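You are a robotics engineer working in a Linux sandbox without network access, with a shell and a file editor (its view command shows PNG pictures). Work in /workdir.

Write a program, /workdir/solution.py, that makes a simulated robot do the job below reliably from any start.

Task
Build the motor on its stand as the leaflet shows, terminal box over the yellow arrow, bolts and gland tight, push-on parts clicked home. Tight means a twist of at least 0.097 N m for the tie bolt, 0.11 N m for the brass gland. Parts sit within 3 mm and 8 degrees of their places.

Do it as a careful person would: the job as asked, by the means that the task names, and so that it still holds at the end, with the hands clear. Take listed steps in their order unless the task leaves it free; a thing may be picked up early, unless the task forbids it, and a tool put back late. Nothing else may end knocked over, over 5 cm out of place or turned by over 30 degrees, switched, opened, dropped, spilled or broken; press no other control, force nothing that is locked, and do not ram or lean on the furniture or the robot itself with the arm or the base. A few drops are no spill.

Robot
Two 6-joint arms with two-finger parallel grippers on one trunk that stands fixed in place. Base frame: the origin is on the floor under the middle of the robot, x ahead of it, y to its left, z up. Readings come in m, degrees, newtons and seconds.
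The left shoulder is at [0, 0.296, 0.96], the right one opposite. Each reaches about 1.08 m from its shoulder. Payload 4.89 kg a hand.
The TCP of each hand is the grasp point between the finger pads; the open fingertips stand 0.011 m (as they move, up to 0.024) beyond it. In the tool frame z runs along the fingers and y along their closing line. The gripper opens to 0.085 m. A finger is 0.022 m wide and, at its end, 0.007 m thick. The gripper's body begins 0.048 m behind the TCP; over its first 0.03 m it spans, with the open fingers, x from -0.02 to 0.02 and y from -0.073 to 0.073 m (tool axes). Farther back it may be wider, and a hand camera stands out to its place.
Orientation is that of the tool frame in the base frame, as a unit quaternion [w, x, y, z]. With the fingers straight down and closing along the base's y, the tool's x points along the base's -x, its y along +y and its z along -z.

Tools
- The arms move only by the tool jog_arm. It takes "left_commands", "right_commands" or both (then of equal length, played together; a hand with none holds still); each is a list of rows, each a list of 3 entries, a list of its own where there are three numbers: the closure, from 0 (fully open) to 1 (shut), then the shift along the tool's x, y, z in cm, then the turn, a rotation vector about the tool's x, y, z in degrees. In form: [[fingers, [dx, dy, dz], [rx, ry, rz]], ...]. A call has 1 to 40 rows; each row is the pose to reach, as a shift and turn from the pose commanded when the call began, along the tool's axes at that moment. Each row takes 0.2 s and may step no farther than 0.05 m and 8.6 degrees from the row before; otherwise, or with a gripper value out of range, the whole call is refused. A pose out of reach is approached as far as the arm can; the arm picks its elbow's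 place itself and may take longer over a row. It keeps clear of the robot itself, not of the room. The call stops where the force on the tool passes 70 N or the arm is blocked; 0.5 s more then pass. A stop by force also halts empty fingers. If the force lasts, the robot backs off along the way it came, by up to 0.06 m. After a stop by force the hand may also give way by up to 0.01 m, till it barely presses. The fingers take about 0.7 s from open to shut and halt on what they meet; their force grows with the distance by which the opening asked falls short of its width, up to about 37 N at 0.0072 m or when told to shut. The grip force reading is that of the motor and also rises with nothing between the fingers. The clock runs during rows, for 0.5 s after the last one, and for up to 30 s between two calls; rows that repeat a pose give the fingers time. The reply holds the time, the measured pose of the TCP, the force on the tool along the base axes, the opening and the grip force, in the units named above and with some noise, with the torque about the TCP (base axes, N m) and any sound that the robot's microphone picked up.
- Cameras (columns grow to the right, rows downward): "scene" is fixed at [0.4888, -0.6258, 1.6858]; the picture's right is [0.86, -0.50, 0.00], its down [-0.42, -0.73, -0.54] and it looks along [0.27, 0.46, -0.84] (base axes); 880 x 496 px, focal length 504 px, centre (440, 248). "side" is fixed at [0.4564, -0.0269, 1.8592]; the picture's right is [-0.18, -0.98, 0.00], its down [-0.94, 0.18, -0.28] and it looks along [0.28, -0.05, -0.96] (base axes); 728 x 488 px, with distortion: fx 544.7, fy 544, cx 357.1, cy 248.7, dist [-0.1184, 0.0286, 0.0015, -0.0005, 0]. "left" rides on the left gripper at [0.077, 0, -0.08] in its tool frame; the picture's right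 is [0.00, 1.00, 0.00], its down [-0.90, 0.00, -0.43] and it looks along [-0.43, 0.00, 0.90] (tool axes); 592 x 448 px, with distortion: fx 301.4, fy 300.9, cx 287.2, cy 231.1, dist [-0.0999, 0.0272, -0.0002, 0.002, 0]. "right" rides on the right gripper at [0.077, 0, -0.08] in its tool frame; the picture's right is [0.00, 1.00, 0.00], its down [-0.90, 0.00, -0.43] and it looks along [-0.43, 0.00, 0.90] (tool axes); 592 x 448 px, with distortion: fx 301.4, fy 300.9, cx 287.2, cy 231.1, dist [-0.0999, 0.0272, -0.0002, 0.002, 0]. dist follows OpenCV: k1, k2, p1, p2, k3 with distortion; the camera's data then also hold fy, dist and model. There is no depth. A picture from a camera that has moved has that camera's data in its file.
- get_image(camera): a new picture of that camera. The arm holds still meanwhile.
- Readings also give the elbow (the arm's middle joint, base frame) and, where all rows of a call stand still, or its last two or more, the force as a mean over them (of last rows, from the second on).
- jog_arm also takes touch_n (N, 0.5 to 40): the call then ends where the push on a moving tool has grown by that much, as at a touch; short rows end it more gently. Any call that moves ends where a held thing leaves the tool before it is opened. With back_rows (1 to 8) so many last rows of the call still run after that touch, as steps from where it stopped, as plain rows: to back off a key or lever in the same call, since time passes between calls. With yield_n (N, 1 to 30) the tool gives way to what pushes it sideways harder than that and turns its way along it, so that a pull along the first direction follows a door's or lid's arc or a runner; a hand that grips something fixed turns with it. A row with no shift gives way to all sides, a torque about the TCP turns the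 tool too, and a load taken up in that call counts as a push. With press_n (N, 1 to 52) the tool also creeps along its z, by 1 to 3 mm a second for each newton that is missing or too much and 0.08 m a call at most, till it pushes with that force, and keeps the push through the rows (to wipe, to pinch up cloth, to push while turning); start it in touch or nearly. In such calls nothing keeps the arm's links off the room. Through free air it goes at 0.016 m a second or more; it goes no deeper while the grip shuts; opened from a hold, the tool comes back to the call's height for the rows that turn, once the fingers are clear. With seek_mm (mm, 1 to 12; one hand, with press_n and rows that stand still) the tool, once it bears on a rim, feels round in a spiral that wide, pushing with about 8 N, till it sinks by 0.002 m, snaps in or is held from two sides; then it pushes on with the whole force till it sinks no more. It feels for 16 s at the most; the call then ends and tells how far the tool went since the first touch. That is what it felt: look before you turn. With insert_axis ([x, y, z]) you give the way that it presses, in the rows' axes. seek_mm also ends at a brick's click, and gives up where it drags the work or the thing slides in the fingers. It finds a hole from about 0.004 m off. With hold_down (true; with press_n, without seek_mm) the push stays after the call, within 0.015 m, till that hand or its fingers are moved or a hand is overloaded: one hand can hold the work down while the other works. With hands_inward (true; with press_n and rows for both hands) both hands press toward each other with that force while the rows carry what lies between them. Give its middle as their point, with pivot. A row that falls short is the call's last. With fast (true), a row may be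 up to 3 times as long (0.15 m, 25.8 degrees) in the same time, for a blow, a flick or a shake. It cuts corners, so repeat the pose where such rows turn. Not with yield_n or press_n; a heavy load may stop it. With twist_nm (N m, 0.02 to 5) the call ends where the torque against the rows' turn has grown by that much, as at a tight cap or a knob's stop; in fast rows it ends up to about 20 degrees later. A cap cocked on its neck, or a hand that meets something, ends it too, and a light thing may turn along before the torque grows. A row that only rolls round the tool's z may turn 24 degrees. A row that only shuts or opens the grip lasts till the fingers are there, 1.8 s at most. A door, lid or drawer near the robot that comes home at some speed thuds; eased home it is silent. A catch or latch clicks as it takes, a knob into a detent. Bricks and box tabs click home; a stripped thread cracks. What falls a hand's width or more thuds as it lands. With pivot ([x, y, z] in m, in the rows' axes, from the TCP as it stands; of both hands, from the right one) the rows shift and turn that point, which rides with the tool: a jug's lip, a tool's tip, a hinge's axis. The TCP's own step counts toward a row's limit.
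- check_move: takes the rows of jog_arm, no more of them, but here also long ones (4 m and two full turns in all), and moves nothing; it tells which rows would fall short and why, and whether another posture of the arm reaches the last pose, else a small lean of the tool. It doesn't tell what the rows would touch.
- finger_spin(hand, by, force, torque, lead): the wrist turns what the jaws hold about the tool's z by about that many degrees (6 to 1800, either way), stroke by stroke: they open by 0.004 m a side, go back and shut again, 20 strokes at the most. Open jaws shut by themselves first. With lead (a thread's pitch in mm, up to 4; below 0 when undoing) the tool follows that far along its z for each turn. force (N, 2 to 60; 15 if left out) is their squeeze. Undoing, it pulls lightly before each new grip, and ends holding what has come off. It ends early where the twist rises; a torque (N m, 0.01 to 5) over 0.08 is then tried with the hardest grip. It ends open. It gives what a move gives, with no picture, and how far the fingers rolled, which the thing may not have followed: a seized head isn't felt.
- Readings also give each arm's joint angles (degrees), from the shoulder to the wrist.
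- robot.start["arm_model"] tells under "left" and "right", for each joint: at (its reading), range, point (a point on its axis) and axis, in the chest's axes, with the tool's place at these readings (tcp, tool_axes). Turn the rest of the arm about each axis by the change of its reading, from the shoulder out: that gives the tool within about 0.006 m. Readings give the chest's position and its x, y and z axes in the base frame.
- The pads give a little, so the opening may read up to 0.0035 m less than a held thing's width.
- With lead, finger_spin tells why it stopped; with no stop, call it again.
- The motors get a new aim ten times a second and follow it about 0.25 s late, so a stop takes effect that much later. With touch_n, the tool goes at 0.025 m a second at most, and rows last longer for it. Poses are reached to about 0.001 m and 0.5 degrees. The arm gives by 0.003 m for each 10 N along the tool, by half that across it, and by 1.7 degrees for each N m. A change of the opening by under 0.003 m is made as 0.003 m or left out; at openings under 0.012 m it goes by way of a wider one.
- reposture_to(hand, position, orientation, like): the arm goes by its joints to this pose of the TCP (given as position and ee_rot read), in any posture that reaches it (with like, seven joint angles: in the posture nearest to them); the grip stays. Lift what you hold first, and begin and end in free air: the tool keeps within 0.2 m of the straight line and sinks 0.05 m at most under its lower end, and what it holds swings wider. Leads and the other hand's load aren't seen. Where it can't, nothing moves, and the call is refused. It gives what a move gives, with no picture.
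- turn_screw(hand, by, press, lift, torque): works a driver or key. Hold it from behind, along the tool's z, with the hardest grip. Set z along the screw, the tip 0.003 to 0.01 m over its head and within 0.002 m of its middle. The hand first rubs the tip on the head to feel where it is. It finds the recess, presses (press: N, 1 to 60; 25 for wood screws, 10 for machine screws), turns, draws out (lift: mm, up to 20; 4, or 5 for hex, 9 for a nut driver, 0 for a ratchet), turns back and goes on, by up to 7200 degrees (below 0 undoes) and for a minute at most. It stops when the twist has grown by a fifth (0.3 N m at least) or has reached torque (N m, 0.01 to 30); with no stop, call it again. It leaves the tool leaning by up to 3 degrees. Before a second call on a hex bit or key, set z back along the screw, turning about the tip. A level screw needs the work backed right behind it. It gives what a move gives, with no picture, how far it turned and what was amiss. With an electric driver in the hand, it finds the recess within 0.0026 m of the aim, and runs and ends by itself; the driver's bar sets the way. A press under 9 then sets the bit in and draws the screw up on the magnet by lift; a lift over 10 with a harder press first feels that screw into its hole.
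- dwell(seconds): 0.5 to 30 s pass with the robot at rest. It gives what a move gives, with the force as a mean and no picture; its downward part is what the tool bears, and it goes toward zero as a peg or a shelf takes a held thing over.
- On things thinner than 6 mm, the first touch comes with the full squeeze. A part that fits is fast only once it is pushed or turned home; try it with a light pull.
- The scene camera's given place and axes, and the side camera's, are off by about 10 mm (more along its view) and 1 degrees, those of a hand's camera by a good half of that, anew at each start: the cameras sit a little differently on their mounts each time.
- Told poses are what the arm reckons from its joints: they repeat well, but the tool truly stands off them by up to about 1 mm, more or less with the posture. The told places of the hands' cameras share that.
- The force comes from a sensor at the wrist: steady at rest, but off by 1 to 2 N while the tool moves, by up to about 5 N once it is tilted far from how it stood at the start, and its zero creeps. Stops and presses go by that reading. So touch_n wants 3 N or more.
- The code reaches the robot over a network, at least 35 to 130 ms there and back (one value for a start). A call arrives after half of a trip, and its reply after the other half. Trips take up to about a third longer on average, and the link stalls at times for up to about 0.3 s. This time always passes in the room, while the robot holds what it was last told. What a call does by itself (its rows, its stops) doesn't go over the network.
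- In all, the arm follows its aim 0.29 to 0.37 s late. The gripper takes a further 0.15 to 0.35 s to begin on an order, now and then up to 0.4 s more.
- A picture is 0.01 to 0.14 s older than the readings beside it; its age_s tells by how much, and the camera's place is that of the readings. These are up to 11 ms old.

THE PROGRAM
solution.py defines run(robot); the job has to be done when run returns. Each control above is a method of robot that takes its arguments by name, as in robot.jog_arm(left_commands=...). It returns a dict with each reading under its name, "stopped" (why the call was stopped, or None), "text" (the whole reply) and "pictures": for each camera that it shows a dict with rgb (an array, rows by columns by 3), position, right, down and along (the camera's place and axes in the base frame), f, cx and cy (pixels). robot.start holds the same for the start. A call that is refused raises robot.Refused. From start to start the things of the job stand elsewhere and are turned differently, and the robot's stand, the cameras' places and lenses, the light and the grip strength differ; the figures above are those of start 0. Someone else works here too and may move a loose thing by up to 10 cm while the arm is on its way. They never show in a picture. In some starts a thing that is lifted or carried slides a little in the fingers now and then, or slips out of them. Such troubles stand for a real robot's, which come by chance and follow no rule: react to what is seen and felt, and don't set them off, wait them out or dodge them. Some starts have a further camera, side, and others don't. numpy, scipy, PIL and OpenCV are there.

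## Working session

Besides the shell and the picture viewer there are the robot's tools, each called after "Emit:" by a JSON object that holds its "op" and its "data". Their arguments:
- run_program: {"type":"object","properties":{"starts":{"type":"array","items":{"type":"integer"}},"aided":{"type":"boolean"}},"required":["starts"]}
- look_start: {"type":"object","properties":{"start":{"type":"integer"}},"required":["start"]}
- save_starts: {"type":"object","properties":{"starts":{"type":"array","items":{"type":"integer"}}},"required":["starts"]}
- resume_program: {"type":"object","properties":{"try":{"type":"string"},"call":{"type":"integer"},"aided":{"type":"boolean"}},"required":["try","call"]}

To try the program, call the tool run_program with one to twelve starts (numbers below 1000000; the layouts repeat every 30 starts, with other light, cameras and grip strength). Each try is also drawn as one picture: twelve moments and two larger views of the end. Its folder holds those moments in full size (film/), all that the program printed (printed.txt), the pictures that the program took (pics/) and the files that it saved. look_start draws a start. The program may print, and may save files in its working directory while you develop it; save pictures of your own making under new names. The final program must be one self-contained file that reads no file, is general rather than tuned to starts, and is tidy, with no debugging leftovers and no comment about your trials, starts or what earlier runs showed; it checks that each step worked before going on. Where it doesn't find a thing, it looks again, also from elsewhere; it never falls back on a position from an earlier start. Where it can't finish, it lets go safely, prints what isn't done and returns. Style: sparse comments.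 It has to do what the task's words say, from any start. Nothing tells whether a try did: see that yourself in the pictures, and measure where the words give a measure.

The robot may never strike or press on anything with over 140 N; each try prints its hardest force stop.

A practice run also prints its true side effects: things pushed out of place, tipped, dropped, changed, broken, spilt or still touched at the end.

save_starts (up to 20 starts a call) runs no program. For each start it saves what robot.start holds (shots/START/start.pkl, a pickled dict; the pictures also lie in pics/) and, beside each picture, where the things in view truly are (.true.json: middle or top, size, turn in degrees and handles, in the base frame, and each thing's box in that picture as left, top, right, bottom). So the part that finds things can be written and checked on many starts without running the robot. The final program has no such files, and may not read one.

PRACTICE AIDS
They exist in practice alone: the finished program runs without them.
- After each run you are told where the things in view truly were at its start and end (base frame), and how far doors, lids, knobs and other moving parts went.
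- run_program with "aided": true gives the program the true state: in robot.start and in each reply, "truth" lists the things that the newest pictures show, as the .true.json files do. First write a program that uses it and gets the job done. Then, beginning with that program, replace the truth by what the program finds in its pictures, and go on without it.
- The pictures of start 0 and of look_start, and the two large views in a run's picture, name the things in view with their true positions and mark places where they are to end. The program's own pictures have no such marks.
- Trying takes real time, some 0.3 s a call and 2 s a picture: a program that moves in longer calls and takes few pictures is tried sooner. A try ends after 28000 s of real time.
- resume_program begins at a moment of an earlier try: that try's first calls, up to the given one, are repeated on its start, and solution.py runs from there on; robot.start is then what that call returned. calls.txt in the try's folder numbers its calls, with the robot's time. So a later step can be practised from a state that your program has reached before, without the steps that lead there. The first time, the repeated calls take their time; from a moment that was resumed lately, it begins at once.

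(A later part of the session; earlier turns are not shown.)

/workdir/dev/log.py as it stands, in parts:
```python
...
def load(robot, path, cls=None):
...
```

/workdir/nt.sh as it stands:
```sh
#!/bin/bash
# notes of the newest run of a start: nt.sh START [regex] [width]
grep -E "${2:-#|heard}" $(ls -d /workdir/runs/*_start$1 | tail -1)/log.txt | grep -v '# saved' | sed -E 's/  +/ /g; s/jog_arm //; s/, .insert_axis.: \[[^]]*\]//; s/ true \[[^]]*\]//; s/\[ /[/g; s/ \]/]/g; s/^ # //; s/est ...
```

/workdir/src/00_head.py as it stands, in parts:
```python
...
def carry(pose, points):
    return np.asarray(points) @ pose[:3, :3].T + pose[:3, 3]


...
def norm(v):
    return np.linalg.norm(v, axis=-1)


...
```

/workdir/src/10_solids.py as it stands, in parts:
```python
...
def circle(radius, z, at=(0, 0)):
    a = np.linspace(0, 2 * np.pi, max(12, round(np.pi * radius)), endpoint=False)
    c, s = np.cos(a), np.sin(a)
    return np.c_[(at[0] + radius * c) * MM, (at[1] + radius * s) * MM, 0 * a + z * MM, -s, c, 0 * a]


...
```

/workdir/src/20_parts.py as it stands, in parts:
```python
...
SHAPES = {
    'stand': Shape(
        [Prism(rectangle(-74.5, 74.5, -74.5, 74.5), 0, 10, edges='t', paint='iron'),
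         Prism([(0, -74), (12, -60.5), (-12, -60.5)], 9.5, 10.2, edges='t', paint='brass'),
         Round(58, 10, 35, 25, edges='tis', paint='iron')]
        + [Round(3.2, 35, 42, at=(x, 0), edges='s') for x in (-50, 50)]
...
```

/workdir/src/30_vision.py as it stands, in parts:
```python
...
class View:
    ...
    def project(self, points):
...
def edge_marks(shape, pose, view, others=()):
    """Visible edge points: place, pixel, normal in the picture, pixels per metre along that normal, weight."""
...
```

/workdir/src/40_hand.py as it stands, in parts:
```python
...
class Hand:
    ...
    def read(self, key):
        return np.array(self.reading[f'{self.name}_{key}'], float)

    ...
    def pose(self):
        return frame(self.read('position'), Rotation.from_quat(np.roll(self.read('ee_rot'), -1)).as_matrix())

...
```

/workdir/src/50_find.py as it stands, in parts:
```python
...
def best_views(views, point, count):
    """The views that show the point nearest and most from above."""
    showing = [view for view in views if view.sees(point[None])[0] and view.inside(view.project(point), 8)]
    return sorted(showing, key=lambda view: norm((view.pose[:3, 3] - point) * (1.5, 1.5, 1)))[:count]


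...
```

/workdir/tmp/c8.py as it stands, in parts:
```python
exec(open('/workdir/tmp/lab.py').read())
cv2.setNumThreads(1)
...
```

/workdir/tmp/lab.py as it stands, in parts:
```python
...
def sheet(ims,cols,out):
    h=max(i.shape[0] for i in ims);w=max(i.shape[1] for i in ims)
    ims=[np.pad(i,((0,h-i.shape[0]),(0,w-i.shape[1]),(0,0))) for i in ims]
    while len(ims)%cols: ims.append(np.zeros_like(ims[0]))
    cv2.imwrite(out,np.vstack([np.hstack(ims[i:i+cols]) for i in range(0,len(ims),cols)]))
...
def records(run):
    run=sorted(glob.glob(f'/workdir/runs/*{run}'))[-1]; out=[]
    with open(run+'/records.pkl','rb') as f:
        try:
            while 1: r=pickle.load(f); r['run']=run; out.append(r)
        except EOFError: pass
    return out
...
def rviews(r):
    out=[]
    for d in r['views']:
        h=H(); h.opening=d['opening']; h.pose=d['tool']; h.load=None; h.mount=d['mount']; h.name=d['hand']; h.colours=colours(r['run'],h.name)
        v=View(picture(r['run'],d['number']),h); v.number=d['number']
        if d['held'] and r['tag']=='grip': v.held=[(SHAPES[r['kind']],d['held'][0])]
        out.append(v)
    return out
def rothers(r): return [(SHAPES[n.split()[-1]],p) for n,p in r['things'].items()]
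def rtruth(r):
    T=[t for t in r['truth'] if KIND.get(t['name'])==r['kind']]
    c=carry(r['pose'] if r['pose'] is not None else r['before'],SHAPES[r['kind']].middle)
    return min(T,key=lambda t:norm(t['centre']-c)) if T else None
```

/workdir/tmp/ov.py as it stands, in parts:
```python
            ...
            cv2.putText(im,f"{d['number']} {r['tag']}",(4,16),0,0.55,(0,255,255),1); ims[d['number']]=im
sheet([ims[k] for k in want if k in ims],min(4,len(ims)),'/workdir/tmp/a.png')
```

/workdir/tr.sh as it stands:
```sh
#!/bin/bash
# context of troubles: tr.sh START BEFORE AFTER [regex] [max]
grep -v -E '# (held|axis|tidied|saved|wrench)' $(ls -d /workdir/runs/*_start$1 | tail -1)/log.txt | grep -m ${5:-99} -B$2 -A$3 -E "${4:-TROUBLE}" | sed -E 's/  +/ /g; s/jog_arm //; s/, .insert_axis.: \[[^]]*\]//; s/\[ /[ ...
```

Emit:
{"op": "run_program", "data": {"starts": [151,153,154,157,158,160,162,163], "aided": true}}

```text
start 151: the program ran to its end; ended at 1786 s after 832 calls; force stops 0; side effects: none; picture: runs/028_start151/film.png
truly, at the start (base frame, m): motor flange middle [0.672, 0.12, 0.735], turned 76.0 degrees; stator frame middle [0.958, 0.301, 0.765], turned 74.0 degrees; rear shield middle [0.728, 0.35, 0.738], turned -23.0 degrees; small rotor middle [0.954, -0.21, 0.813], turned 19.0 degrees; sealed bearing middle [0.685, -0.06, 0.752], turned -90.0 degrees; sealed bearing middle [0.685, -0.12, 0.752], turned -90.0 degrees; preload washer middle [0.685, -0.18, 0.749], turned -90.0 degrees; shaft seal middle [0.685, -0.235, 0.751], turned -90.0 degrees; motor capacitor middle [1.046, -0.192, 0.753], turned 134.0 degrees; terminal block middle [0.632, -0.052, 0.742], turned -94.0 degrees; tie bolt middle [0.87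, -0.14, 0.784], turned -90.0 degrees; tie bolt middle [0.87, -0.188, 0.784], turned -90.0 degrees; tie bolt middle [0.87, -0.236, 0.784], turned -90.0 degrees; tie bolt middle [0.87, -0.284, 0.784], turned -90.0 degrees; brass gland middle [0.921, -0.357, 0.735], turned -92.0 degrees; terminal box lid middle [0.805, 0.008, 0.742], turned 55.0 degrees
truly, at the end (base frame, m): motor flange middle [0.82, 0.1, 0.77], turned 90.0 degrees; stator frame middle [0.798, 0.119, 0.808], turned -90.0 degrees; rear shield middle [0.82, 0.1, 0.856], turned 0.0 degrees; small rotor middle [0.821, 0.1, 0.825], turned 71.0 degrees; sealed bearing middle [0.82, 0.1, 0.778], turned -76.0 degrees; sealed bearing middle [0.82, 0.1, 0.853], turned -37.0 degrees; preload washer middle [0.82, 0.1, 0.86], turned -64.0 degrees; shaft seal middle [1.078, 0.161, 0.729], turned -75.0 degrees; motor capacitor middle [0.82, 0.174, 0.804], turned 58.0 degrees; terminal block middle [0.739, 0.099, 0.811], turned -90.0 degrees; tie bolt middle [0.856, 0.065, 0.825], turned -115.0 degrees; tie bolt middle [0.785, 0.135, 0.825], turned -126.0 degrees; tie bolt middle [0.856, 0.135, 0.825], turned -90.0 degrees; tie bolt middle [0.935, -0.02, 0.73], turned 40.0 degrees; brass gland middle [0.739, 0.058, 0.832], turned 151.0 degrees; terminal box lid middle [0.739, 0.1, 0.823], turned -91.0 degrees
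Trouble: the first bolt slipped out of the fingers.
Trouble: the second bolt slipped out of the fingers.
Trouble: the fourth bolt slipped out of the fingers.
Trouble: there is no way to move the fourth bolt.
Trouble: there is no way to move the fourth bolt.
Trouble: there is no way to move the fourth bolt.
GAVE UP fourth bolt
Trouble: the capacitor slipped out of the fingers.
Trouble: the lid is not in its place.
Trouble: the seal slipped out of the fingers.
Trouble: there is no way to move the seal.
Trouble: there is no way to move the seal.
Trouble: there is no way to move the seal.
GAVE UP seal
Trouble: the fan slipped out of the fingers.
Trouble: the collar slipped out of the fingers.
The motor is built.

start 153: the program ran to its end; ended at 2823 s after 1300 calls; force stops 1, the hardest at 79 N; side effects: fm board tipped; fm seal on the floor; fm bolt1 on the floor; fm clip on the floor; fm board on the floor; picture: runs/028_start153/film.png
truly, at the start (base frame, m): motor flange middle [0.712, 0.381, 0.735], turned 75.0 degrees; stator frame middle [0.921, 0.39, 0.765], turned 64.0 degrees; rear shield middle [0.73, 0.551, 0.738], turned 65.0 degrees; small rotor middle [0.622, 0.06, 0.813], turned -159.0 degrees; sealed bearing middle [0.685, 0.04, 0.752], turned -90.0 degrees; sealed bearing middle [0.685, -0.02, 0.752], turned -90.0 degrees; preload washer middle [0.685, -0.08, 0.749], turned -90.0 degrees; shaft seal middle [0.685, -0.135, 0.751], turned -90.0 degrees; motor capacitor middle [0.762, -0.343, 0.753], turned 150.0 degrees; terminal block middle [0.625, -0.152, 0.742], turned -173.0 degrees; tie bolt middle [0.87, -0.04, 0.784], turned -90.0 degrees; tie bolt middle [0.87, -0.088, 0.784], turned -90.0 degrees; tie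 bolt middle [0.87, -0.136, 0.784], turned -90.0 degrees; tie bolt middle [0.87, -0.184, 0.784], turned -90.0 degrees; brass gland middle [0.785, 0.111, 0.735], turned -110.0 degrees; terminal box lid middle [1.008, -0.187, 0.736], turned -166.0 degrees
truly, at the end (base frame, m): motor flange middle [0.82, 0.2, 0.77], turned 90.0 degrees; stator frame middle [0.797, 0.219, 0.808], turned -90.0 degrees; rear shield middle [0.82, 0.2, 0.856], turned 0.0 degrees; small rotor middle [0.82, 0.2, 0.825], turned -155.0 degrees; sealed bearing middle [0.82, 0.2, 0.778], turned -104.0 degrees; sealed bearing middle [0.82, 0.2, 0.853], turned -56.0 degrees; preload washer middle [0.82, 0.2, 0.86], turned -45.0 degrees; shaft seal middle [-2.482, -0.789, 0.011], turned 4.0 degrees; motor capacitor middle [0.82, 0.274, 0.804], turned 98.0 degrees; terminal block middle [0.739, 0.2, 0.811], turned -90.0 degrees; tie bolt middle [1.009, -0.084, 0.73], turned 179.0 degrees; tie bolt middle [0.258, -0.274, 0.014], turned -176.0 degrees; tie bolt middle [0.855, 0.235, 0.825], turned -154.0 degrees; tie bolt middle [0.784, 0.164, 0.825], turned -91.0 degrees; brass gland middle [0.738, 0.158, 0.832], turned 90.0 degrees; terminal box lid middle [0.855, -0.304, 0.736], turned 46.0 degrees
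Trouble: the rotor slipped out of the fingers.
Trouble: the second bearing slipped out of the fingers.
Trouble: the washer slipped out of the fingers.
Trouble: the first bolt slipped out of the fingers.
Trouble: there is no way to move the first bolt.
Trouble: there is no way to move the first bolt.
Trouble: there is no way to move the first bolt.
GAVE UP first bolt
Trouble: the second bolt slipped out of the fingers.
Trouble: there is no way to move the second bolt.
Trouble: there is no way to move the second bolt.
Trouble: there is no way to move the second bolt.
GAVE UP second bolt
Trouble: the capacitor slipped out of the fingers.
Trouble: the block slipped out of the fingers.
Trouble: the lid slipped out of the fingers.
Trouble: the right arm was stopped on its way: stopped in row 12 (right hand): the force on the tool passed its limit at 79 N (the readings are from after the stop); the commanded pose is now the measured one.
Trouble: the lid sits badly in the fingers.
Trouble: the fingers did not close on the lid.
GAVE UP lid
Trouble: the seal is not to be found.
Trouble: there is no way to move the seal.
Trouble: the fan sits badly in the fingers.
Trouble: the fan slipped out of the fingers.
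GAVE UP seal
Trouble: there is no way to move the collar.
Trouble: there is no way to move the collar.
Trouble: there is no way to move the collar.
Trouble: there is no way to move the collar.
GAVE UP collar
Trouble: the cowl slipped out of the fingers.
Trouble: the cowl is not to be found.
Trouble: the cowl is not to be found.
Trouble: the cowl is not to be found.
GAVE UP cowl
The motor is built.

start 154: the program ran to its end; ended at 2965 s after 1158 calls; force stops 0; side effects: fm gland on the floor; picture: runs/028_start154/film.png
truly, at the start (base frame, m): motor flange middle [0.726, 0.199, 0.735], turned 127.0 degrees; stator frame middle [0.948, 0.147, 0.765], turned -5.0 degrees; rear shield middle [0.685, 0.39, 0.738], turned -132.0 degrees; small rotor middle [0.698, -0.009, 0.813], turned -180.0 degrees; sealed bearing middle [0.694, -0.155, 0.752], turned -90.0 degrees; sealed bearing middle [0.695, -0.215, 0.752], turned -90.0 degrees; preload washer middle [0.695, -0.275, 0.749], turned -90.0 degrees; shaft seal middle [0.695, -0.33, 0.751], turned -90.0 degrees; motor capacitor middle [0.967, -0.485, 0.753], turned 173.0 degrees; terminal block middle [0.677, -0.462, 0.742], turned 159.0 degrees; tie bolt middle [0.88, -0.234, 0.784], turned -90.0 degrees; tie bolt middle [0.88, -0.282, 0.784], turned -90.0 degrees; tie bolt middle [0.88, -0.33, 0.784], turned -90.0 degrees; tie bolt middle [0.881, -0.378, 0.784], turned -90.0 degrees; brass gland middle [0.647, -0.281, 0.738], turned -96.0 degrees; terminal box lid middle [1.01, -0.304, 0.736], turned -48.0 degrees
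truly, at the end (base frame, m): motor flange middle [0.82, 0.0, 0.77], turned 90.0 degrees; stator frame middle [0.797, 0.018, 0.808], turned -90.0 degrees; rear shield middle [0.82, 0.0, 0.856], turned 180.0 degrees; small rotor middle [0.82, 0.0, 0.825], turned -138.0 degrees; sealed bearing middle [0.82, 0.0, 0.778], turned -77.0 degrees; sealed bearing middle [0.82, -0.001, 0.853], turned 83.0 degrees; preload washer middle [0.781, 0.067, 0.737], turned -13.0 degrees; shaft seal middle [0.821, 0.0, 0.873], turned -60.0 degrees; motor capacitor middle [0.753, -0.1, 0.74], turned 78.0 degrees; terminal block middle [0.739, -0.001, 0.811], turned 90.0 degrees; tie bolt middle [0.88, -0.235, 0.784], turned -83.0 degrees; tie bolt middle [0.785, 0.035, 0.825], turned -115.0 degrees; tie bolt middle [0.93, 0.096, 0.73], turned 43.0 degrees; tie bolt middle [0.785, -0.036, 0.825], turned -31.0 degrees; brass gland middle [0.484, -0.087, 0.01], turned 127.0 degrees; terminal box lid middle [0.739, 0.0, 0.823], turned -90.0 degrees
Trouble: the rotor slipped out of the fingers.
Trouble: the flange slipped out of the fingers.
Trouble: the bearing slipped out of the fingers.
Trouble: the washer slipped out of the fingers.
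Trouble: there is no way to move the washer.
Trouble: there is no way to move the first bolt.
Trouble: there is no way to move the washer.
GAVE UP washer
Trouble: the shield slipped out of the fingers.
Trouble: the shield does not go in.
Trouble: there is no way to move the first bolt.
Trouble: there is no way to move the first bolt.
Trouble: there is no way to move the first bolt.
Trouble: there is no way to move the first bolt.
GAVE UP first bolt
Trouble: the second bolt slipped out of the fingers.
Trouble: the third bolt is not in its place.
Trouble: there is no way to move the third bolt.
Trouble: there is no way to move the third bolt.
Trouble: there is no way to move the third bolt.
GAVE UP third bolt
Trouble: the capacitor slipped out of the fingers.
Trouble: there is no way to move the capacitor.
Trouble: there is no way to move the capacitor.
Trouble: there is no way to move the capacitor.
GAVE UP capacitor
Trouble: the gland slipped out of the fingers.
Trouble: there is no way to move the gland.
Trouble: the gland is not to be found.
Trouble: the gland is not to be found.
GAVE UP gland
Trouble: the fan slipped out of the fingers.
Trouble: the fan does not go in.
Trouble: the collar slipped out of the fingers.
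The motor is built.

start 157: the program ran to its end; ended at 1519 s after 729 calls; force stops 0; side effects: none; picture: runs/028_start157/film.png
truly, at the start (base frame, m): motor flange middle [0.681, 0.113, 0.735], turned -148.0 degrees; stator frame middle [0.924, 0.282, 0.765], turned 162.0 degrees; rear shield middle [0.703, 0.308, 0.738], turned -22.0 degrees; small rotor middle [0.968, -0.038, 0.813], turned 9.0 degrees; sealed bearing middle [0.669, -0.045, 0.752], turned -88.0 degrees; sealed bearing middle [0.671, -0.105, 0.752], turned -88.0 degrees; preload washer middle [0.674, -0.165, 0.749], turned -88.0 degrees; shaft seal middle [0.676, -0.219, 0.751], turned -88.0 degrees; motor capacitor middle [0.721, -0.179, 0.763], turned 162.0 degrees; terminal block middle [0.629, -0.379, 0.742], turned 156.0 degrees; tie bolt middle [0.857, -0.117, 0.784], turned -88.0 degrees; tie bolt middle [0.859, -0.165, 0.784], turned -88.0 degrees; tie bolt middle [0.861, -0.213, 0.784], turned -88.0 degrees; tie bolt middle [0.863, -0.261, 0.784], turned -88.0 degrees; brass gland middle [0.927, -0.114, 0.735], turned 172.0 degrees; terminal box lid middle [0.797, -0.406, 0.736], turned 128.0 degrees
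truly, at the end (base frame, m): motor flange middle [0.82, 0.1, 0.77], turned -180.0 degrees; stator frame middle [0.798, 0.119, 0.808], turned -90.0 degrees; rear shield middle [0.82, 0.1, 0.856], turned 0.0 degrees; small rotor middle [0.82, 0.1, 0.825], turned 23.0 degrees; sealed bearing middle [0.82, 0.1, 0.778], turned -75.0 degrees; sealed bearing middle [0.82, 0.1, 0.853], turned -74.0 degrees; preload washer middle [0.82, 0.1, 0.86], turned -72.0 degrees; shaft seal middle [0.821, 0.1, 0.873], turned -55.0 degrees; motor capacitor middle [0.82, 0.174, 0.804], turned 101.0 degrees; terminal block middle [0.739, 0.1, 0.811], turned 89.0 degrees; tie bolt middle [0.855, 0.064, 0.825], turned -90.0 degrees; tie bolt middle [0.784, 0.135, 0.825], turned -90.0 degrees; tie bolt middle [0.855, 0.135, 0.825], turned -90.0 degrees; tie bolt middle [0.785, 0.064, 0.825], turned -30.0 degrees; brass gland middle [0.739, 0.058, 0.832], turned 150.0 degrees; terminal box lid middle [0.739, 0.1, 0.823], turned 90.0 degrees
Trouble: the block slipped out of the fingers.
Trouble: the lid slipped out of the fingers.
Trouble: the seal slipped out of the fingers.
The motor is built.

start 158: the program ran to its end; ended at 2092 s after 936 calls; force stops 0; side effects: fm capacitor on the floor; fm lid on the floor; picture: runs/028_start158/film.png
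truly, at the start (base frame, m): motor flange middle [0.735, 0.31, 0.735], turned -77.0 degrees; stator frame middle [0.921, 0.285, 0.765], turned 16.0 degrees; rear shield middle [0.791, 0.502, 0.738], turned 26.0 degrees; small rotor middle [0.952, 0.095, 0.813], turned -31.0 degrees; sealed bearing middle [0.657, -0.031, 0.752], turned -90.0 degrees; sealed bearing middle [0.657, -0.091, 0.752], turned -90.0 degrees; preload washer middle [0.657, -0.151, 0.749], turned -90.0 degrees; shaft seal middle [0.658, -0.206, 0.751], turned -90.0 degrees; motor capacitor middle [0.625, 0.1, 0.753], turned 27.0 degrees; terminal block middle [0.893, -0.064, 0.746], turned -24.0 degrees; tie bolt middle [0.842, -0.111, 0.784], turned -90.0 degrees; tie bolt middle [0.843, -0.159, 0.784], turned -90.0 degrees; tie bolt middle [0.843, -0.207, 0.784], turned -90.0 degrees; tie bolt middle [0.843, -0.255, 0.784], turned -90.0 degrees; brass gland middle [0.74, 0.015, 0.736], turned -97.0 degrees; terminal box lid middle [0.958, -0.016, 0.736], turned 169.0 degrees
truly, at the end (base frame, m): motor flange middle [0.82, 0.1, 0.77], turned -90.0 degrees; stator frame middle [0.798, 0.119, 0.808], turned -90.0 degrees; rear shield middle [0.821, 0.099, 0.856], turned 0.0 degrees; small rotor middle [0.82, 0.1, 0.825], turned -34.0 degrees; sealed bearing middle [0.82, 0.1, 0.778], turned -74.0 degrees; sealed bearing middle [0.821, 0.1, 0.853], turned -77.0 degrees; preload washer middle [0.821, 0.099, 0.86], turned -55.0 degrees; shaft seal middle [0.821, 0.099, 0.873], turned -60.0 degrees; motor capacitor middle [0.32, 0.134, 0.015], turned 81.0 degrees; terminal block middle [0.739, 0.1, 0.811], turned 90.0 degrees; tie bolt middle [0.855, 0.064, 0.825], turned -91.0 degrees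; tie bolt middle [0.841, -0.159, 0.785], turned -56.0 degrees; tie bolt middle [0.856, 0.135, 0.825], turned -91.0 degrees; tie bolt middle [0.65, 0.308, 0.73], turned 82.0 degrees; brass gland middle [0.739, 0.058, 0.832], turned 29.0 degrees; terminal box lid middle [0.358, -0.048, 0.011], turned -148.0 degrees
Trouble: the bearing slipped out of the fingers.
Trouble: the second bearing slipped out of the fingers.
Trouble: the washer slipped out of the fingers.
Trouble: the second bolt slipped out of the fingers.
Trouble: there is no way to move the second bolt.
Trouble: there is no way to move the second bolt.
Trouble: there is no way to move the second bolt.
GAVE UP second bolt
Trouble: the fourth bolt is not in its place.
Trouble: the fourth bolt is not in its place.
Trouble: the fourth bolt sits badly in the fingers.
Trouble: there is no way to move the fourth bolt.
GAVE UP fourth bolt
Trouble: the capacitor slipped out of the fingers.
Trouble: there is no way to move the capacitor.
Trouble: there is no way to move the capacitor.
Trouble: there is no way to move the capacitor.
GAVE UP capacitor
Trouble: the block slipped out of the fingers.
Trouble: the fingers did not close on the block.
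Trouble: the block sits badly in the fingers.
Trouble: the gland slipped out of the fingers.
Trouble: the gland slipped out of the fingers.
Trouble: the lid slipped out of the fingers.
Trouble: there is no way to move the lid.
Trouble: there is no way to move the lid.
Trouble: there is no way to move the lid.
GAVE UP lid
Trouble: the fan slipped out of the fingers.
Trouble: the cowl slipped out of the fingers.
The motor is built.

start 160: the program ran to its end; ended at 2091 s after 749 calls; force stops 0; side effects: fm capacitor on the floor; picture: runs/028_start160/film.png
truly, at the start (base frame, m): motor flange middle [0.669, 0.178, 0.735], turned -97.0 degrees; stator frame middle [0.954, 0.302, 0.765], turned -25.0 degrees; rear shield middle [0.744, 0.397, 0.738], turned -25.0 degrees; small rotor middle [0.749, -0.081, 0.757], turned 132.0 degrees; sealed bearing middle [0.685, 0.04, 0.752], turned -90.0 degrees; sealed bearing middle [0.685, -0.02, 0.752], turned -90.0 degrees; preload washer middle [0.685, -0.08, 0.749], turned -90.0 degrees; shaft seal middle [0.685, -0.135, 0.751], turned -90.0 degrees; motor capacitor middle [0.626, -0.174, 0.753], turned -50.0 degrees; terminal block middle [0.749, 0.036, 0.752], turned 93.0 degrees; tie bolt middle [0.87, -0.04, 0.784], turned -90.0 degrees; tie bolt middle [0.87, -0.088, 0.784], turned -90.0 degrees; tie bolt middle [0.87, -0.136, 0.784], turned -90.0 degrees; tie bolt middle [0.87, -0.184, 0.784], turned -90.0 degrees; brass gland middle [0.673, -0.281, 0.735], turned 118.0 degrees; terminal box lid middle [0.974, 0.07, 0.736], turned -74.0 degrees
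truly, at the end (base frame, m): motor flange middle [0.82, 0.199, 0.77], turned -90.0 degrees; stator frame middle [0.797, 0.218, 0.808], turned -90.0 degrees; rear shield middle [0.716, 0.412, 0.738], turned -31.0 degrees; small rotor middle [0.82, 0.199, 0.825], turned -19.0 degrees; sealed bearing middle [0.82, 0.2, 0.778], turned -29.0 degrees; sealed bearing middle [0.809, 0.22, 0.849], turned 37.0 degrees; preload washer middle [0.82, 0.199, 0.852], turned 173.0 degrees; shaft seal middle [0.687, -0.137, 0.752], turned -90.0 degrees; motor capacitor middle [0.194, -0.125, 0.015], turned -1.0 degrees; terminal block middle [0.66, 0.316, 0.742], turned 90.0 degrees; tie bolt middle [0.87, -0.04, 0.784], turned -90.0 degrees; tie bolt middle [0.87, -0.088, 0.784], turned -90.0 degrees; tie bolt middle [0.87, -0.136, 0.784], turned -90.0 degrees; tie bolt middle [0.87, -0.184, 0.784], turned -90.0 degrees; brass gland middle [0.673, -0.281, 0.735], turned 118.0 degrees; terminal box lid middle [0.788, 0.5, 0.736], turned -60.0 degrees
Trouble: the second bearing slipped out of the fingers.
Trouble: there is no way to move the second bearing.
Trouble: there is no way to move the second bearing.
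Trouble: the capacitor slipped out of the fingers.
GAVE UP second bearing
Trouble: the washer is not in its place.
Trouble: the fingers did not close on the washer.
Trouble: the fingers did not close on the washer.
Trouble: the fingers did not close on the washer.
GAVE UP washer
Trouble: the shield does not go in.
Trouble: the shield does not go in.
Trouble: the shield does not go in.
Trouble: the shield does not go in.
Stopped, as the shield does not go in. Not done: shield, first bolt, second bolt, third bolt, fourth bolt, capacitor, block, gland, lid, seal, fan, collar, cowl.

start 162: the program ran to its end; ended at 2223 s after 998 calls; force stops 0; side effects: fm gland on the floor; picture: runs/028_start162/film.png
truly, at the start (base frame, m): motor flange middle [0.689, 0.236, 0.735], turned -33.0 degrees; stator frame middle [0.883, 0.298, 0.765], turned 77.0 degrees; rear shield middle [0.74, 0.562, 0.738], turned 30.0 degrees; small rotor middle [0.912, 0.143, 0.813], turned -140.0 degrees; sealed bearing middle [0.674, -0.049, 0.752], turned -90.0 degrees; sealed bearing middle [0.675, -0.109, 0.752], turned -90.0 degrees; preload washer middle [0.675, -0.169, 0.749], turned -90.0 degrees; shaft seal middle [0.675, -0.224, 0.751], turned -90.0 degrees; motor capacitor middle [0.936, -0.166, 0.753], turned -164.0 degrees; terminal block middle [0.681, 0.098, 0.742], turned -80.0 degrees; tie bolt middle [0.86, -0.128, 0.784], turned -90.0 degrees; tie bolt middle [0.86, -0.176, 0.784], turned -90.0 degrees; tie bolt middle [0.861, -0.224, 0.784], turned -90.0 degrees; tie bolt middle [0.861, -0.272, 0.784], turned -90.0 degrees; brass gland middle [0.625, -0.253, 0.735], turned 25.0 degrees; terminal box lid middle [0.824, -0.381, 0.736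], turned 65.0 degrees
truly, at the end (base frame, m): motor flange middle [0.82, 0.1, 0.77], turned 0.0 degrees; stator frame middle [0.797, 0.119, 0.808], turned -90.0 degrees; rear shield middle [0.82, 0.1, 0.856], turned 0.0 degrees; small rotor middle [0.82, 0.1, 0.825], turned 155.0 degrees; sealed bearing middle [0.82, 0.099, 0.778], turned -69.0 degrees; sealed bearing middle [0.82, 0.1, 0.853], turned 95.0 degrees; preload washer middle [0.82, 0.1, 0.86], turned -55.0 degrees; shaft seal middle [0.824, 0.03, 0.746], turned -22.0 degrees; motor capacitor middle [0.82, 0.174, 0.804], turned -102.0 degrees; terminal block middle [0.739, 0.1, 0.811], turned -90.0 degrees; tie bolt middle [0.855, 0.064, 0.825], turned -90.0 degrees; tie bolt middle [0.985, 0.163, 0.73], turned 58.0 degrees; tie bolt middle [0.855, 0.135, 0.825], turned -90.0 degrees; tie bolt middle [0.784, 0.064, 0.825], turned -30.0 degrees; brass gland middle [-0.606, 0.432, 0.01], turned -114.0 degrees; terminal box lid middle [0.739, 0.1, 0.823], turned 90.0 degrees
Trouble: the bearing slipped out of the fingers.
Trouble: the rotor slipped out of the fingers.
Trouble: the rotor sits badly in the fingers.
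Trouble: the rotor slipped out of the fingers.
Trouble: the second bearing slipped out of the fingers.
Trouble: the washer slipped out of the fingers.
Trouble: there is no way to move the washer.
Trouble: there is no way to move the washer.
Trouble: there is no way to move the washer.
GAVE UP washer
Trouble: the second bolt slipped out of the fingers.
Trouble: there is no way to move the second bolt.
Trouble: there is no way to move the second bolt.
Trouble: there is no way to move the second bolt.
GAVE UP second bolt
Trouble: the capacitor slipped out of the fingers.
Trouble: the capacitor slipped out of the fingers.
Trouble: the gland slipped out of the fingers.
Trouble: there is no way to move the gland.
Trouble: there is no way to move the gland.
Trouble: there is no way to move the gland.
GAVE UP gland
Trouble: the lid slipped out of the fingers.
Trouble: the seal slipped out of the fingers.
Trouble: there is no way to move the seal.
Trouble: there is no way to move the seal.
Trouble: there is no way to move the seal.
GAVE UP seal
Trouble: the collar slipped out of the fingers.
Trouble: there is no way to move the collar.
Trouble: there is no way to move the collar.
Trouble: the collar is not to be found.
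GAVE UP collar
Trouble: the cowl slipped out of the fingers.
The motor is built.

start 163: the program ran to its end; ended at 2382 s after 1092 calls; force stops 0; side effects: fm gland on the floor; picture: runs/028_start163/film.png
truly, at the start (base frame, m): motor flange middle [0.701, 0.248, 0.735], turned 109.0 degrees; stator frame middle [0.926, 0.235, 0.765], turned 120.0 degrees; rear shield middle [0.693, 0.462, 0.738], turned 76.0 degrees; small rotor middle [0.702, -0.278, 0.757], turned -93.0 degrees; sealed bearing middle [0.658, -0.057, 0.752], turned -91.0 degrees; sealed bearing middle [0.657, -0.117, 0.752], turned -91.0 degrees; preload washer middle [0.656, -0.177, 0.749], turned -91.0 degrees; shaft seal middle [0.656, -0.232, 0.751], turned -91.0 degrees; motor capacitor middle [0.766, -0.228, 0.763], turned -66.0 degrees; terminal block middle [0.917, -0.063, 0.742], turned -155.0 degrees; tie bolt middle [0.842, -0.14, 0.784], turned -91.0 degrees; tie bolt middle [0.841, -0.188, 0.784], turned -91.0 degrees; tie bolt middle [0.841, -0.236, 0.784], turned -91.0 degrees; tie bolt middle [0.84, -0.284, 0.784], turned -91.0 degrees; brass gland middle [0.723, -0.124, 0.745], turned 30.0 degrees; terminal box lid middle [1.08, -0.241, 0.736], turned -64.0 degrees
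truly, at the end (base frame, m): motor flange middle [0.82, 0.1, 0.77], turned 90.0 degrees; stator frame middle [0.797, 0.119, 0.808], turned -90.0 degrees; rear shield middle [0.82, 0.1, 0.856], turned 90.0 degrees; small rotor middle [0.82, 0.1, 0.825], turned -81.0 degrees; sealed bearing middle [0.82, 0.1, 0.778], turned -75.0 degrees; sealed bearing middle [0.82, 0.1, 0.853], turned -35.0 degrees; preload washer middle [0.82, 0.1, 0.86], turned -43.0 degrees; shaft seal middle [0.818, 0.132, 0.86], turned 117.0 degrees; motor capacitor middle [0.819, 0.174, 0.804], turned -101.0 degrees; terminal block middle [0.739, 0.1, 0.811], turned -90.0 degrees; tie bolt middle [0.855, 0.065, 0.825], turned -89.0 degrees; tie bolt middle [0.784, 0.135, 0.825], turned -150.0 degrees; tie bolt middle [0.855, 0.135, 0.825], turned -90.0 degrees; tie bolt middle [0.784, 0.065, 0.825], turned -89.0 degrees; brass gland middle [0.379, -0.506, 0.01], turned 126.0 degrees; terminal box lid middle [0.738, 0.1, 0.823], turned -90.0 degrees
Trouble: the flange slipped out of the fingers.
Trouble: the stator slipped out of the fingers.
Trouble: the left arm was stopped on its way: stopped in row 12 (left hand): the held thing left the tool; the commanded pose is now the measured one.
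Trouble: the washer slipped out of the fingers.
Trouble: the shield slipped out of the fingers.
Trouble: the block slipped out of the fingers.
Trouble: the fingers did not close on the block.
Trouble: the gland slipped out of the fingers.
Trouble: the gland is not to be found.
Trouble: there is no way to move the gland.
Trouble: there is no way to move the gland.
GAVE UP gland
Trouble: the lid slipped out of the fingers.
Trouble: the seal slipped out of the fingers.
Trouble: the left arm was stopped on its way: stopped in row 4 (left hand): the held thing left the tool; the commanded pose is now the measured one.
Trouble: there is no way to move the seal.
Trouble: the cowl slipped out of the fingers.
GAVE UP seal
Trouble: the fan slipped out of the fingers.
Trouble: there is no way to move the fan.
Trouble: there is no way to move the fan.
Trouble: there is no way to move the fan.
GAVE UP fan
Trouble: the collar slipped out of the fingers.
The motor is built.
```

```bash
cd /workdir; for n in 151 153 154 158; do echo "== $n"; ./nt.sh $n '# (DROP|search|GAVE)' 260 | awk '/^DROP/{on=1} on' | sed -E 's/array//g; s/pics [0-9,]+//; s/ yaw [^ ]*//' | awk '/^DROP/{n=0; print substr($0,1,60); next} /^search/{ if (n++<2) print "   " substr($0,8,110); next} {print}'; done
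```

```text
== 151
DROP first bolt from [857.3 62.9 879.2] [(([856., 64., 825.]
DROP second bolt from [784.9 132.8 861.8] [(([856., 64., 825
DROP fourth bolt from [867.2 -282.6 797.8] [(([856., 65., 82
   fourth bolt 1.13  e [-0.1 -1. 0.3] tilt 87.4/88 [-7. 17.]
   fourth bolt 1.13  e [0.1 -1.3 0.6] tilt 89.7/88 [-7. 17.]
GAVE UP fourth bolt
DROP capacitor from [649.2 17.2 747.4] [(([649., 18., 753.])
   capacitor 1.25  e [0.1 -0.8 -2.1] tilt 0.2/0 [0. 56.]
DROP seal from [876.2 87.4 947.6] [(([1078., 161., 729.]), 1
   seal 0  NONE
   seal 1.3  e [1.4 -1.6 -1.8] tilt 1.2/0 [0. 8.]
GAVE UP seal
DROP fan from [791.9 -318.7 759.4] []
   fan 1.23  no truth
DROP collar from [821.4 99.5 920.4] []
== 153
DROP rotor from [820.6 201.1 807.2] [(([820., 200., 825.]), 
DROP second bearing from [821.3 200.7 919.5] [(([820., 200.,
DROP washer from [821. 200.6 919.9] [(([820., 200., 860.]), 
   first bolt 0.71  e [-25.9 164.5 -52.5] tilt 85.4/2 [10. 109.]
   first bolt 0.87  e [-26.2 224.1 -36.8] tilt 75.0/2 [10. 109.]
GAVE UP first bolt
DROP second bolt from [870.1 -87.1 735.] [(([869., -41., 785
   second bolt 0.51  e [-225.5 -3.1 -40.7] tilt 88.8/0 [10. 109.]
   second bolt 0.66  e [376.5 321.4 -14.6] tilt 19.3/2 [10. 109.]
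GAVE UP second bolt
DROP capacitor from [817.6 204.8 927.] [(([815., 271., 824.]
DROP block from [625.2 -152.4 752.8] [(([617., -144., 742.])
   block 1.22  e [0.3 -0.2 -0.2] tilt 1.3/0 [0. 34.]
   lid 1.29  e [-0.3 0.3 1.] tilt 1.8/0 [0. 22.]
GAVE UP lid
DROP fan from [677.8 -321.8 761.6] []
GAVE UP seal
   fan 1.31  no truth
   collar 0  NONE
GAVE UP collar
DROP cowl from [792.5 585.9 751.1] []
   cowl 0.67  no truth
   cowl 0.64  no truth
GAVE UP cowl
== 154
DROP rotor from [895. -158.2 814.] [(([864., -164., 823.]), 
DROP flange from [820.9 -0.7 773.5] [(([820., 0., 770.]), 0)
DROP bearing from [820. 0. 787.5] [(([820., 0., 781.]), 12),
   rotor 0.88  e [0.4 -0.3 0.4] tilt 0.1/0 [11. 186.]
DROP washer from [802.4 56.2 949.2] [(([806., 42., 850.]), 0
   washer 1.0  e [-0.1 -84.2 -112.9] tilt 0.5/0 [123. 127.]
   washer 0.83  e [74.1 -274.6 -112.5] tilt 4.4/0 [123. 127.]
GAVE UP washer
DROP shield from [821.5 -1.1 920.] [(([821., -1., 862.]), 5)
   first bolt 0.75  e [-97.5 115.8 -50.1] tilt 89.8/0 [10. 109.]
   first bolt 0.96  e [18. 263.8 -43.2] tilt 90.4/0 [10. 109.]
GAVE UP first bolt
DROP second bolt from [785.6 34.7 862.4] [(([879., -234., 78
   third bolt 1.09  e [1.1 0.3 -1.] tilt 86.4/88 [-7. 17.]
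   third bolt 1.08  e [0.7 -0.8 1.] tilt 91.4/88 [-7. 17.]
GAVE UP third bolt
DROP capacitor from [967.9 -484.7 749.] [(([847., -30., 884.
   capacitor 0.84  e [-80.9 1.8 -127.1] tilt 102.6/0 [131. 187.]
   capacitor 0.94  e [-64.3 17.6 -122.2] tilt 169.8/0 [131. 187.]
GAVE UP capacitor
DROP gland from [660.2 -283.6 769.4] [(([503., -91., 116.]),
   gland 0.86  e [263.9 90.8 735.4] tilt 90.9/90 [-730. -700.]
   gland 0.56  e [262.2 51.6 741.7] tilt 161.3/90 [-730. -700.]
GAVE UP gland
DROP fan from [820.4 -1.9 927.9] []
   fan 1.17  no truth
DROP collar from [820.7 -1. 920.2] []
== 158
DROP bearing from [819.3 100. 804.7] [(([820., 100., 781.]),
DROP second bearing from [820.3 99.1 937.6] [(([820., 99., 7
DROP washer from [820.6 98.2 937.5] [(([820., 99., 860.]), 0
DROP second bolt from [842.4 -159.5 735.] [(([855., 64., 825
   second bolt 0.74  e [-64.9 -41.8 -90.4] tilt 86.8/0 [51. 150.]
   second bolt 0.61  e [-151.4 -59.3 -91.] tilt 90.4/0 [51. 150.]
GAVE UP second bolt
GAVE UP fourth bolt
DROP capacitor from [625.6 100.4 749.3] [(([507., 47., 690.]
   capacitor 1.0  e [539.8 54.8 748.7] tilt 178.6/90 [-730. -690.]
   capacitor 0.88  e [431.6 91.9 733.] tilt 72.3/90 [-730. -690.]
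GAVE UP capacitor
DROP block from [645.3 46.6 725.] [(([645., 47., 742.]), 0)]
   block 1.24  e [-0.4 0. -0.] tilt 0.1/0 [0. 34.]
   block 1.3  e [-0.4 0.2 -0.6] tilt 0.7/0 [0. 34.]
DROP gland from [753.6 11.9 838.1] [(([726., -233., 745.]), 
   gland 1.07  e [0. 0.8 0.2] tilt 86.8/90 [5. 35.]
DROP lid from [958.9 -14.7 832.4] [(([269., -12., 50.]), 101
   lid 0.68  e [386.4 88.4 742.6] tilt 64.9/0 [-725. -703.]
   lid 0.84  e [454.6 187.1 748.7] tilt 95.7/0 [-725. -703.]
GAVE UP lid
DROP fan from [820.6 99.1 921.] []
DROP cowl from [1014.4 531.9 749.7] []
   cowl 1.18  no truth
```

```bash
cd /workdir; for n in 160 162 163; do echo "== $n"; ./nt.sh $n '# (DROP|search|GAVE)' 260 | awk '/^DROP/{on=1} on' | sed -E 's/array//g; s/pics [0-9,]+//; s/ yaw [^ ]*//' | awk '/^DROP/{n=0; next} /^search/{ if (n++<2) print "   " substr($0,8,110); next} {print}'; done
cat > tmp/c9.py <<'E'
exec(open('/workdir/tmp/lab.py').read())
ims=[]; seen=[]
for run in sorted(glob.glob('/workdir/runs/028_*')):
    R=records(run.split('/')[-1])
    for i,r in enumerate(R):
        if r['tag']!='search' or r['call']<60 or r['pose'] is None or r['rest'][0]<0.65: continue
        t=rtruth(r); c=carry(r['pose'],SHAPES[r['kind']].middle)
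        if t is None or norm(c-t['centre'])<0.008 or r['kind']=='stator': continue
        if any(k==(run,r['kind']) and norm(c-d)<0.02 for k,d in seen): continue
        seen.append(((run,r['kind']),c))
        v=best_views(rviews(r),c,1)[0]; p=r['pose']
        c=v.project(c); h=max(45,1.5*SHAPES[r['kind']].reach*301/norm(v.pose[:3,3]-p[:3,3])); s=110/h
        M=np.array([[-s,0,s*(c[0]+h)],[0,-s,s*(c[1]+h)]])
        im=cv2.warpAffine(v.rgb[...,::-1].copy(),M,(220,220),flags=cv2.INTER_CUBIC); im=(255*(im/255.)**0.75).astype(np.uint8)
        for q in edge_marks(SHAPES[r['kind']],p,v,rothers(r))[1]@M[:,:2].T+M[:,2]: cv2.circle(im,(int(q[0]*8),int(q[1]*8)),6,(0,0,255),-1,cv2.LINE_AA,3)
        cv2.putText(im,f"{run[-3:]} {i} {r['kind']} {r['rest'][0]:.2f}",(4,16),0,0.5,(0,255,255),1); ims.append(im)
print(len(ims)); sheet(ims[:35],7,'/workdir/tmp/a.png')
E
python tmp/c9.py
```

```text
== 160
   second bearing 1.0  e [10.8 -40.9 -38.] tilt 0.9/0 [48. 58.]
   second bearing 0.97  e [37.8 -174. -26.6] tilt 97.9/0 [48. 58.]
GAVE UP second bearing
GAVE UP washer
== 162
   rotor 0.88  e [0.9 -1.2 -0.] tilt 89.1/90 [-6. 50.]
   lid 1.3  e [-0.1 0.2 0.3] tilt 0.1/0 [0. 22.]
   rotor 0.89  e [1.8 -0.2 1.6] tilt 89.2/90 [-7. 51.]
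   second bearing 1.27  e [0.4 -0.8 -0.8] tilt 0.5/180 [10. 20.]
   washer 0.9  e [-146.2 -1.4 -167.] tilt 81.9/31 [173. 197.]
   washer 0.91  e [-54.6 -25.7 -159.9] tilt 88.3/31 [173. 197.]
GAVE UP washer
   second bolt 1.14  e [-0.2 0.3 0.5] tilt 87.4/88 [-7. 17.]
   second bolt 1.12  e [0.2 -0.4 0.] tilt 89.5/88 [-7. 17.]
GAVE UP second bolt
   capacitor 1.21  e [1.1 -0.9 -0.4] tilt 90.5/90 [-4. 34.]
   gland 0.86  e [1350.1 -344.1 736.2] tilt 88.2/90 [-725. -705.]
   gland 0.85  e [1347.7 -347.1 736.5] tilt 178.1/90 [-725. -705.]
GAVE UP gland
   seal 1.08  e [0.3 -1.1 -0.3] tilt 90.6/90 [6. 36.]
   seal 1.07  e [0.3 -0.9 -0.2] tilt 90.0/90 [6. 36.]
GAVE UP seal
   collar 0.97  no truth
   collar 0.85  no truth
GAVE UP collar
   cowl 1.17  no truth
== 163
   rotor 0.8  e [-0.3 0.5 -0.7] tilt 91.8/90 [3. 61.]
   block 1.32  e [0. -0.3 2.] tilt 0.9/0 [0. 34.]
   gland 0  NONE
   gland 0  NONE
GAVE UP gland
   seal 0  NONE
   seal 1.0  e [-0.3 -176.9 -166.9] tilt 93.0/53 [173. 200.]
GAVE UP seal
   cowl 0  NONE
   fan 1.28  no truth
GAVE UP fan
41
```

View /workdir/tmp/a.png

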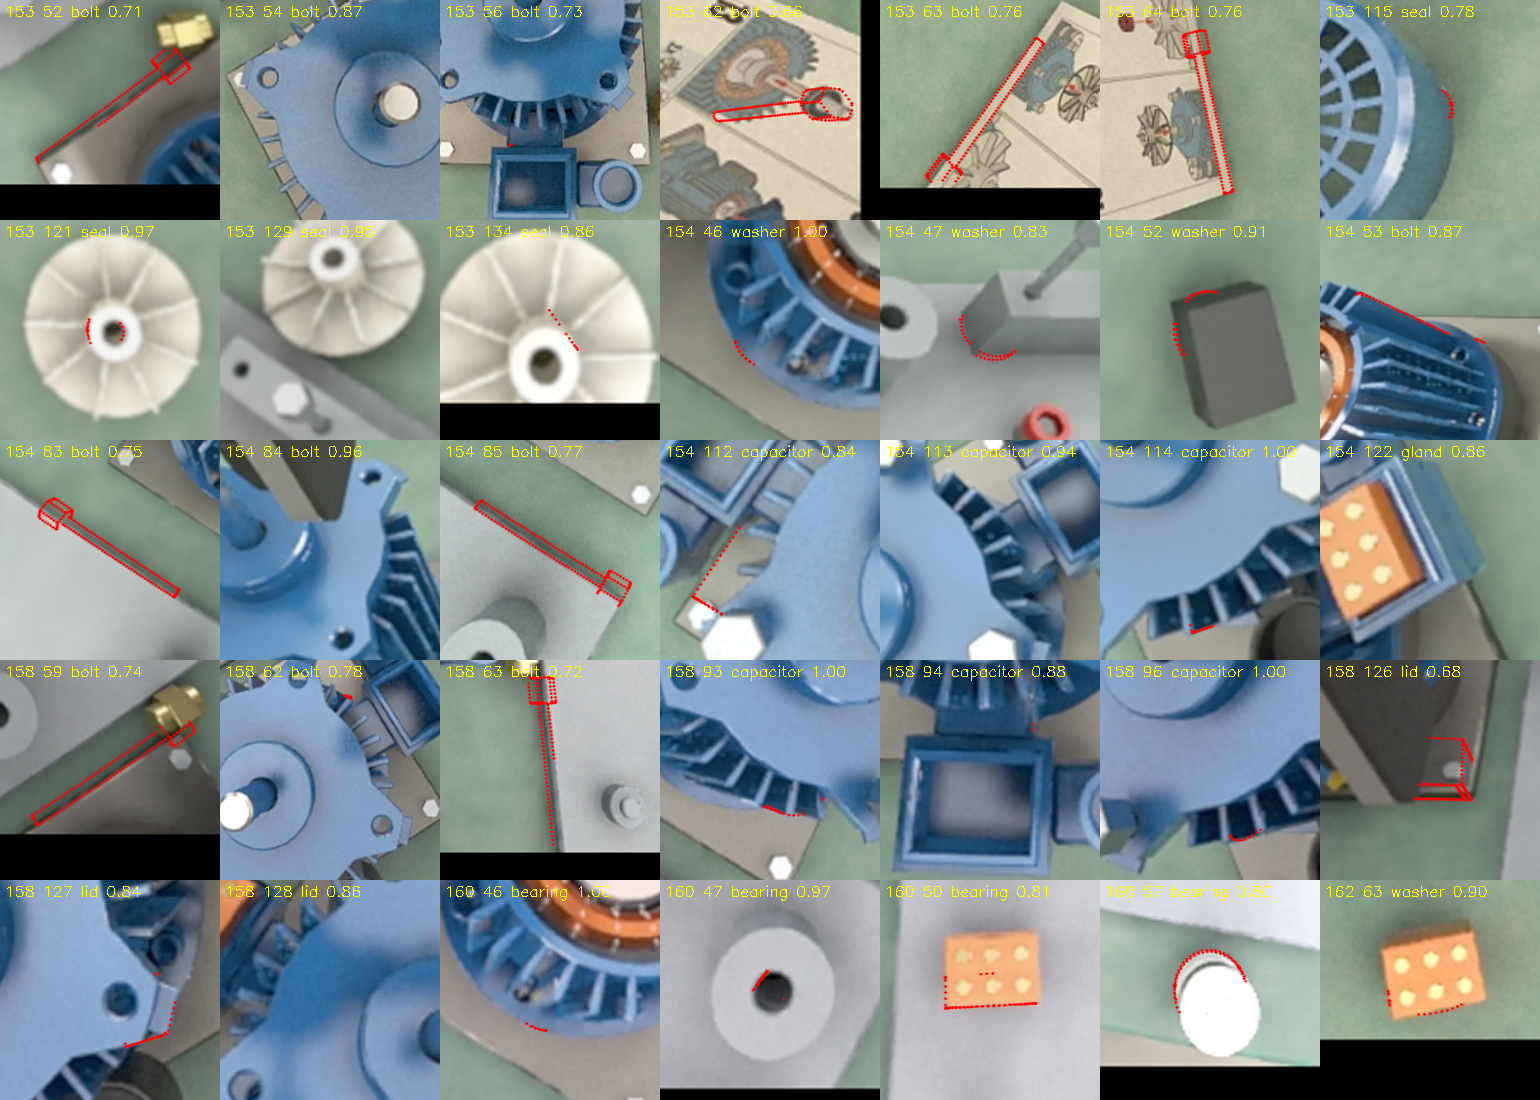

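```bash
cd /workdir; ./tr.sh 153 12 1 'force on the tool passed' 1 | cut -c1-170; cat > tmp/g1.py <<'E'
exec(open('/workdir/tmp/lab.py').read())
ims=[]
for run in sorted(glob.glob('/workdir/runs/02[78]_*')):
    d=np.load(run+'/big.npz'); g=d['ground'][::2,::2]; o=d['outline']; s=d['support']
    im=np.dstack([o*120+(s>0.73)*100,o*120,(g-0.725)/0.29*255]).astype(np.uint8)[::-1,::-1]
    im=cv2.resize(im,None,fx=0.45,fy=0.45); cv2.putText(im,run[-3:],(4,195),0,0.5,(0,255,255),1); ims.append(im)
sheet(ims,4,'/workdir/tmp/a.png')
E
python tmp/g1.py
```

```text
563 1260s r 5 p [987.5 -191.9 824.2] F [-0.9 -0.7 -0.2] o 51.8 g 0 
564 image right 159
confirm lid 1.35 pics 158,159 e [1.1 0.3 -1.] tilt 0.5/0 yaw 13.5/-167.0 true [1012. -187. 736.] [0. 22.]
plan lid right 43.4 lean 15 width 36 8.0 8.0 relay [650. 124. 725.]
565 1268s r 5 p [1008. -188. 783.4] F [-0.3 -0.7 -0.3] o 51.8 g 0 
566 1270s r 9 p [1007.9 -188. 784.4] F [-0.6 0. -0.2] o 51.8 g 0 
567 1274s r 14 {'touch_n': 7} p [1007.6 -187.6 754.2] F [-0.6 -0.5 0.] o 51.8 g 0 
568 1276s r 1 p [1007.6 -187.6 754.1] F [-0.7 -0.7 -0.1] o 35.8 g 33 
569 1277s r 2 p [1007.6 -187.6 754.2] F [-0.6 -0.6 0.3] o 35.8 g 32 
570 1279s r 6 p [1007.7 -187.8 778.9] F [-0.6 -1. -0.8] o 35.8 g 32 
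571 image right 160
grip lid 1.15 turned 0.25 [0.7 0.1 -0.3] pics 160 e [1.2 -0.6 -0.6] tilt 0.1/0 yaw 13.2/-167.0 true [1012. -186. 761.] [25. 47.]
572 1283s r 16 p [796.7 -20.7 816.6] F [0.4 -5.6 -2.7] o 35.8 g 33 row 12: the force on the tool passed its limit at 79 N (the readings are from after the stop); the comm
TROUBLE the right arm was stopped on its way: stopped in row 12: the force on the tool passed its limit at 79 N (the readings are from after the stop); the commanded pose
```

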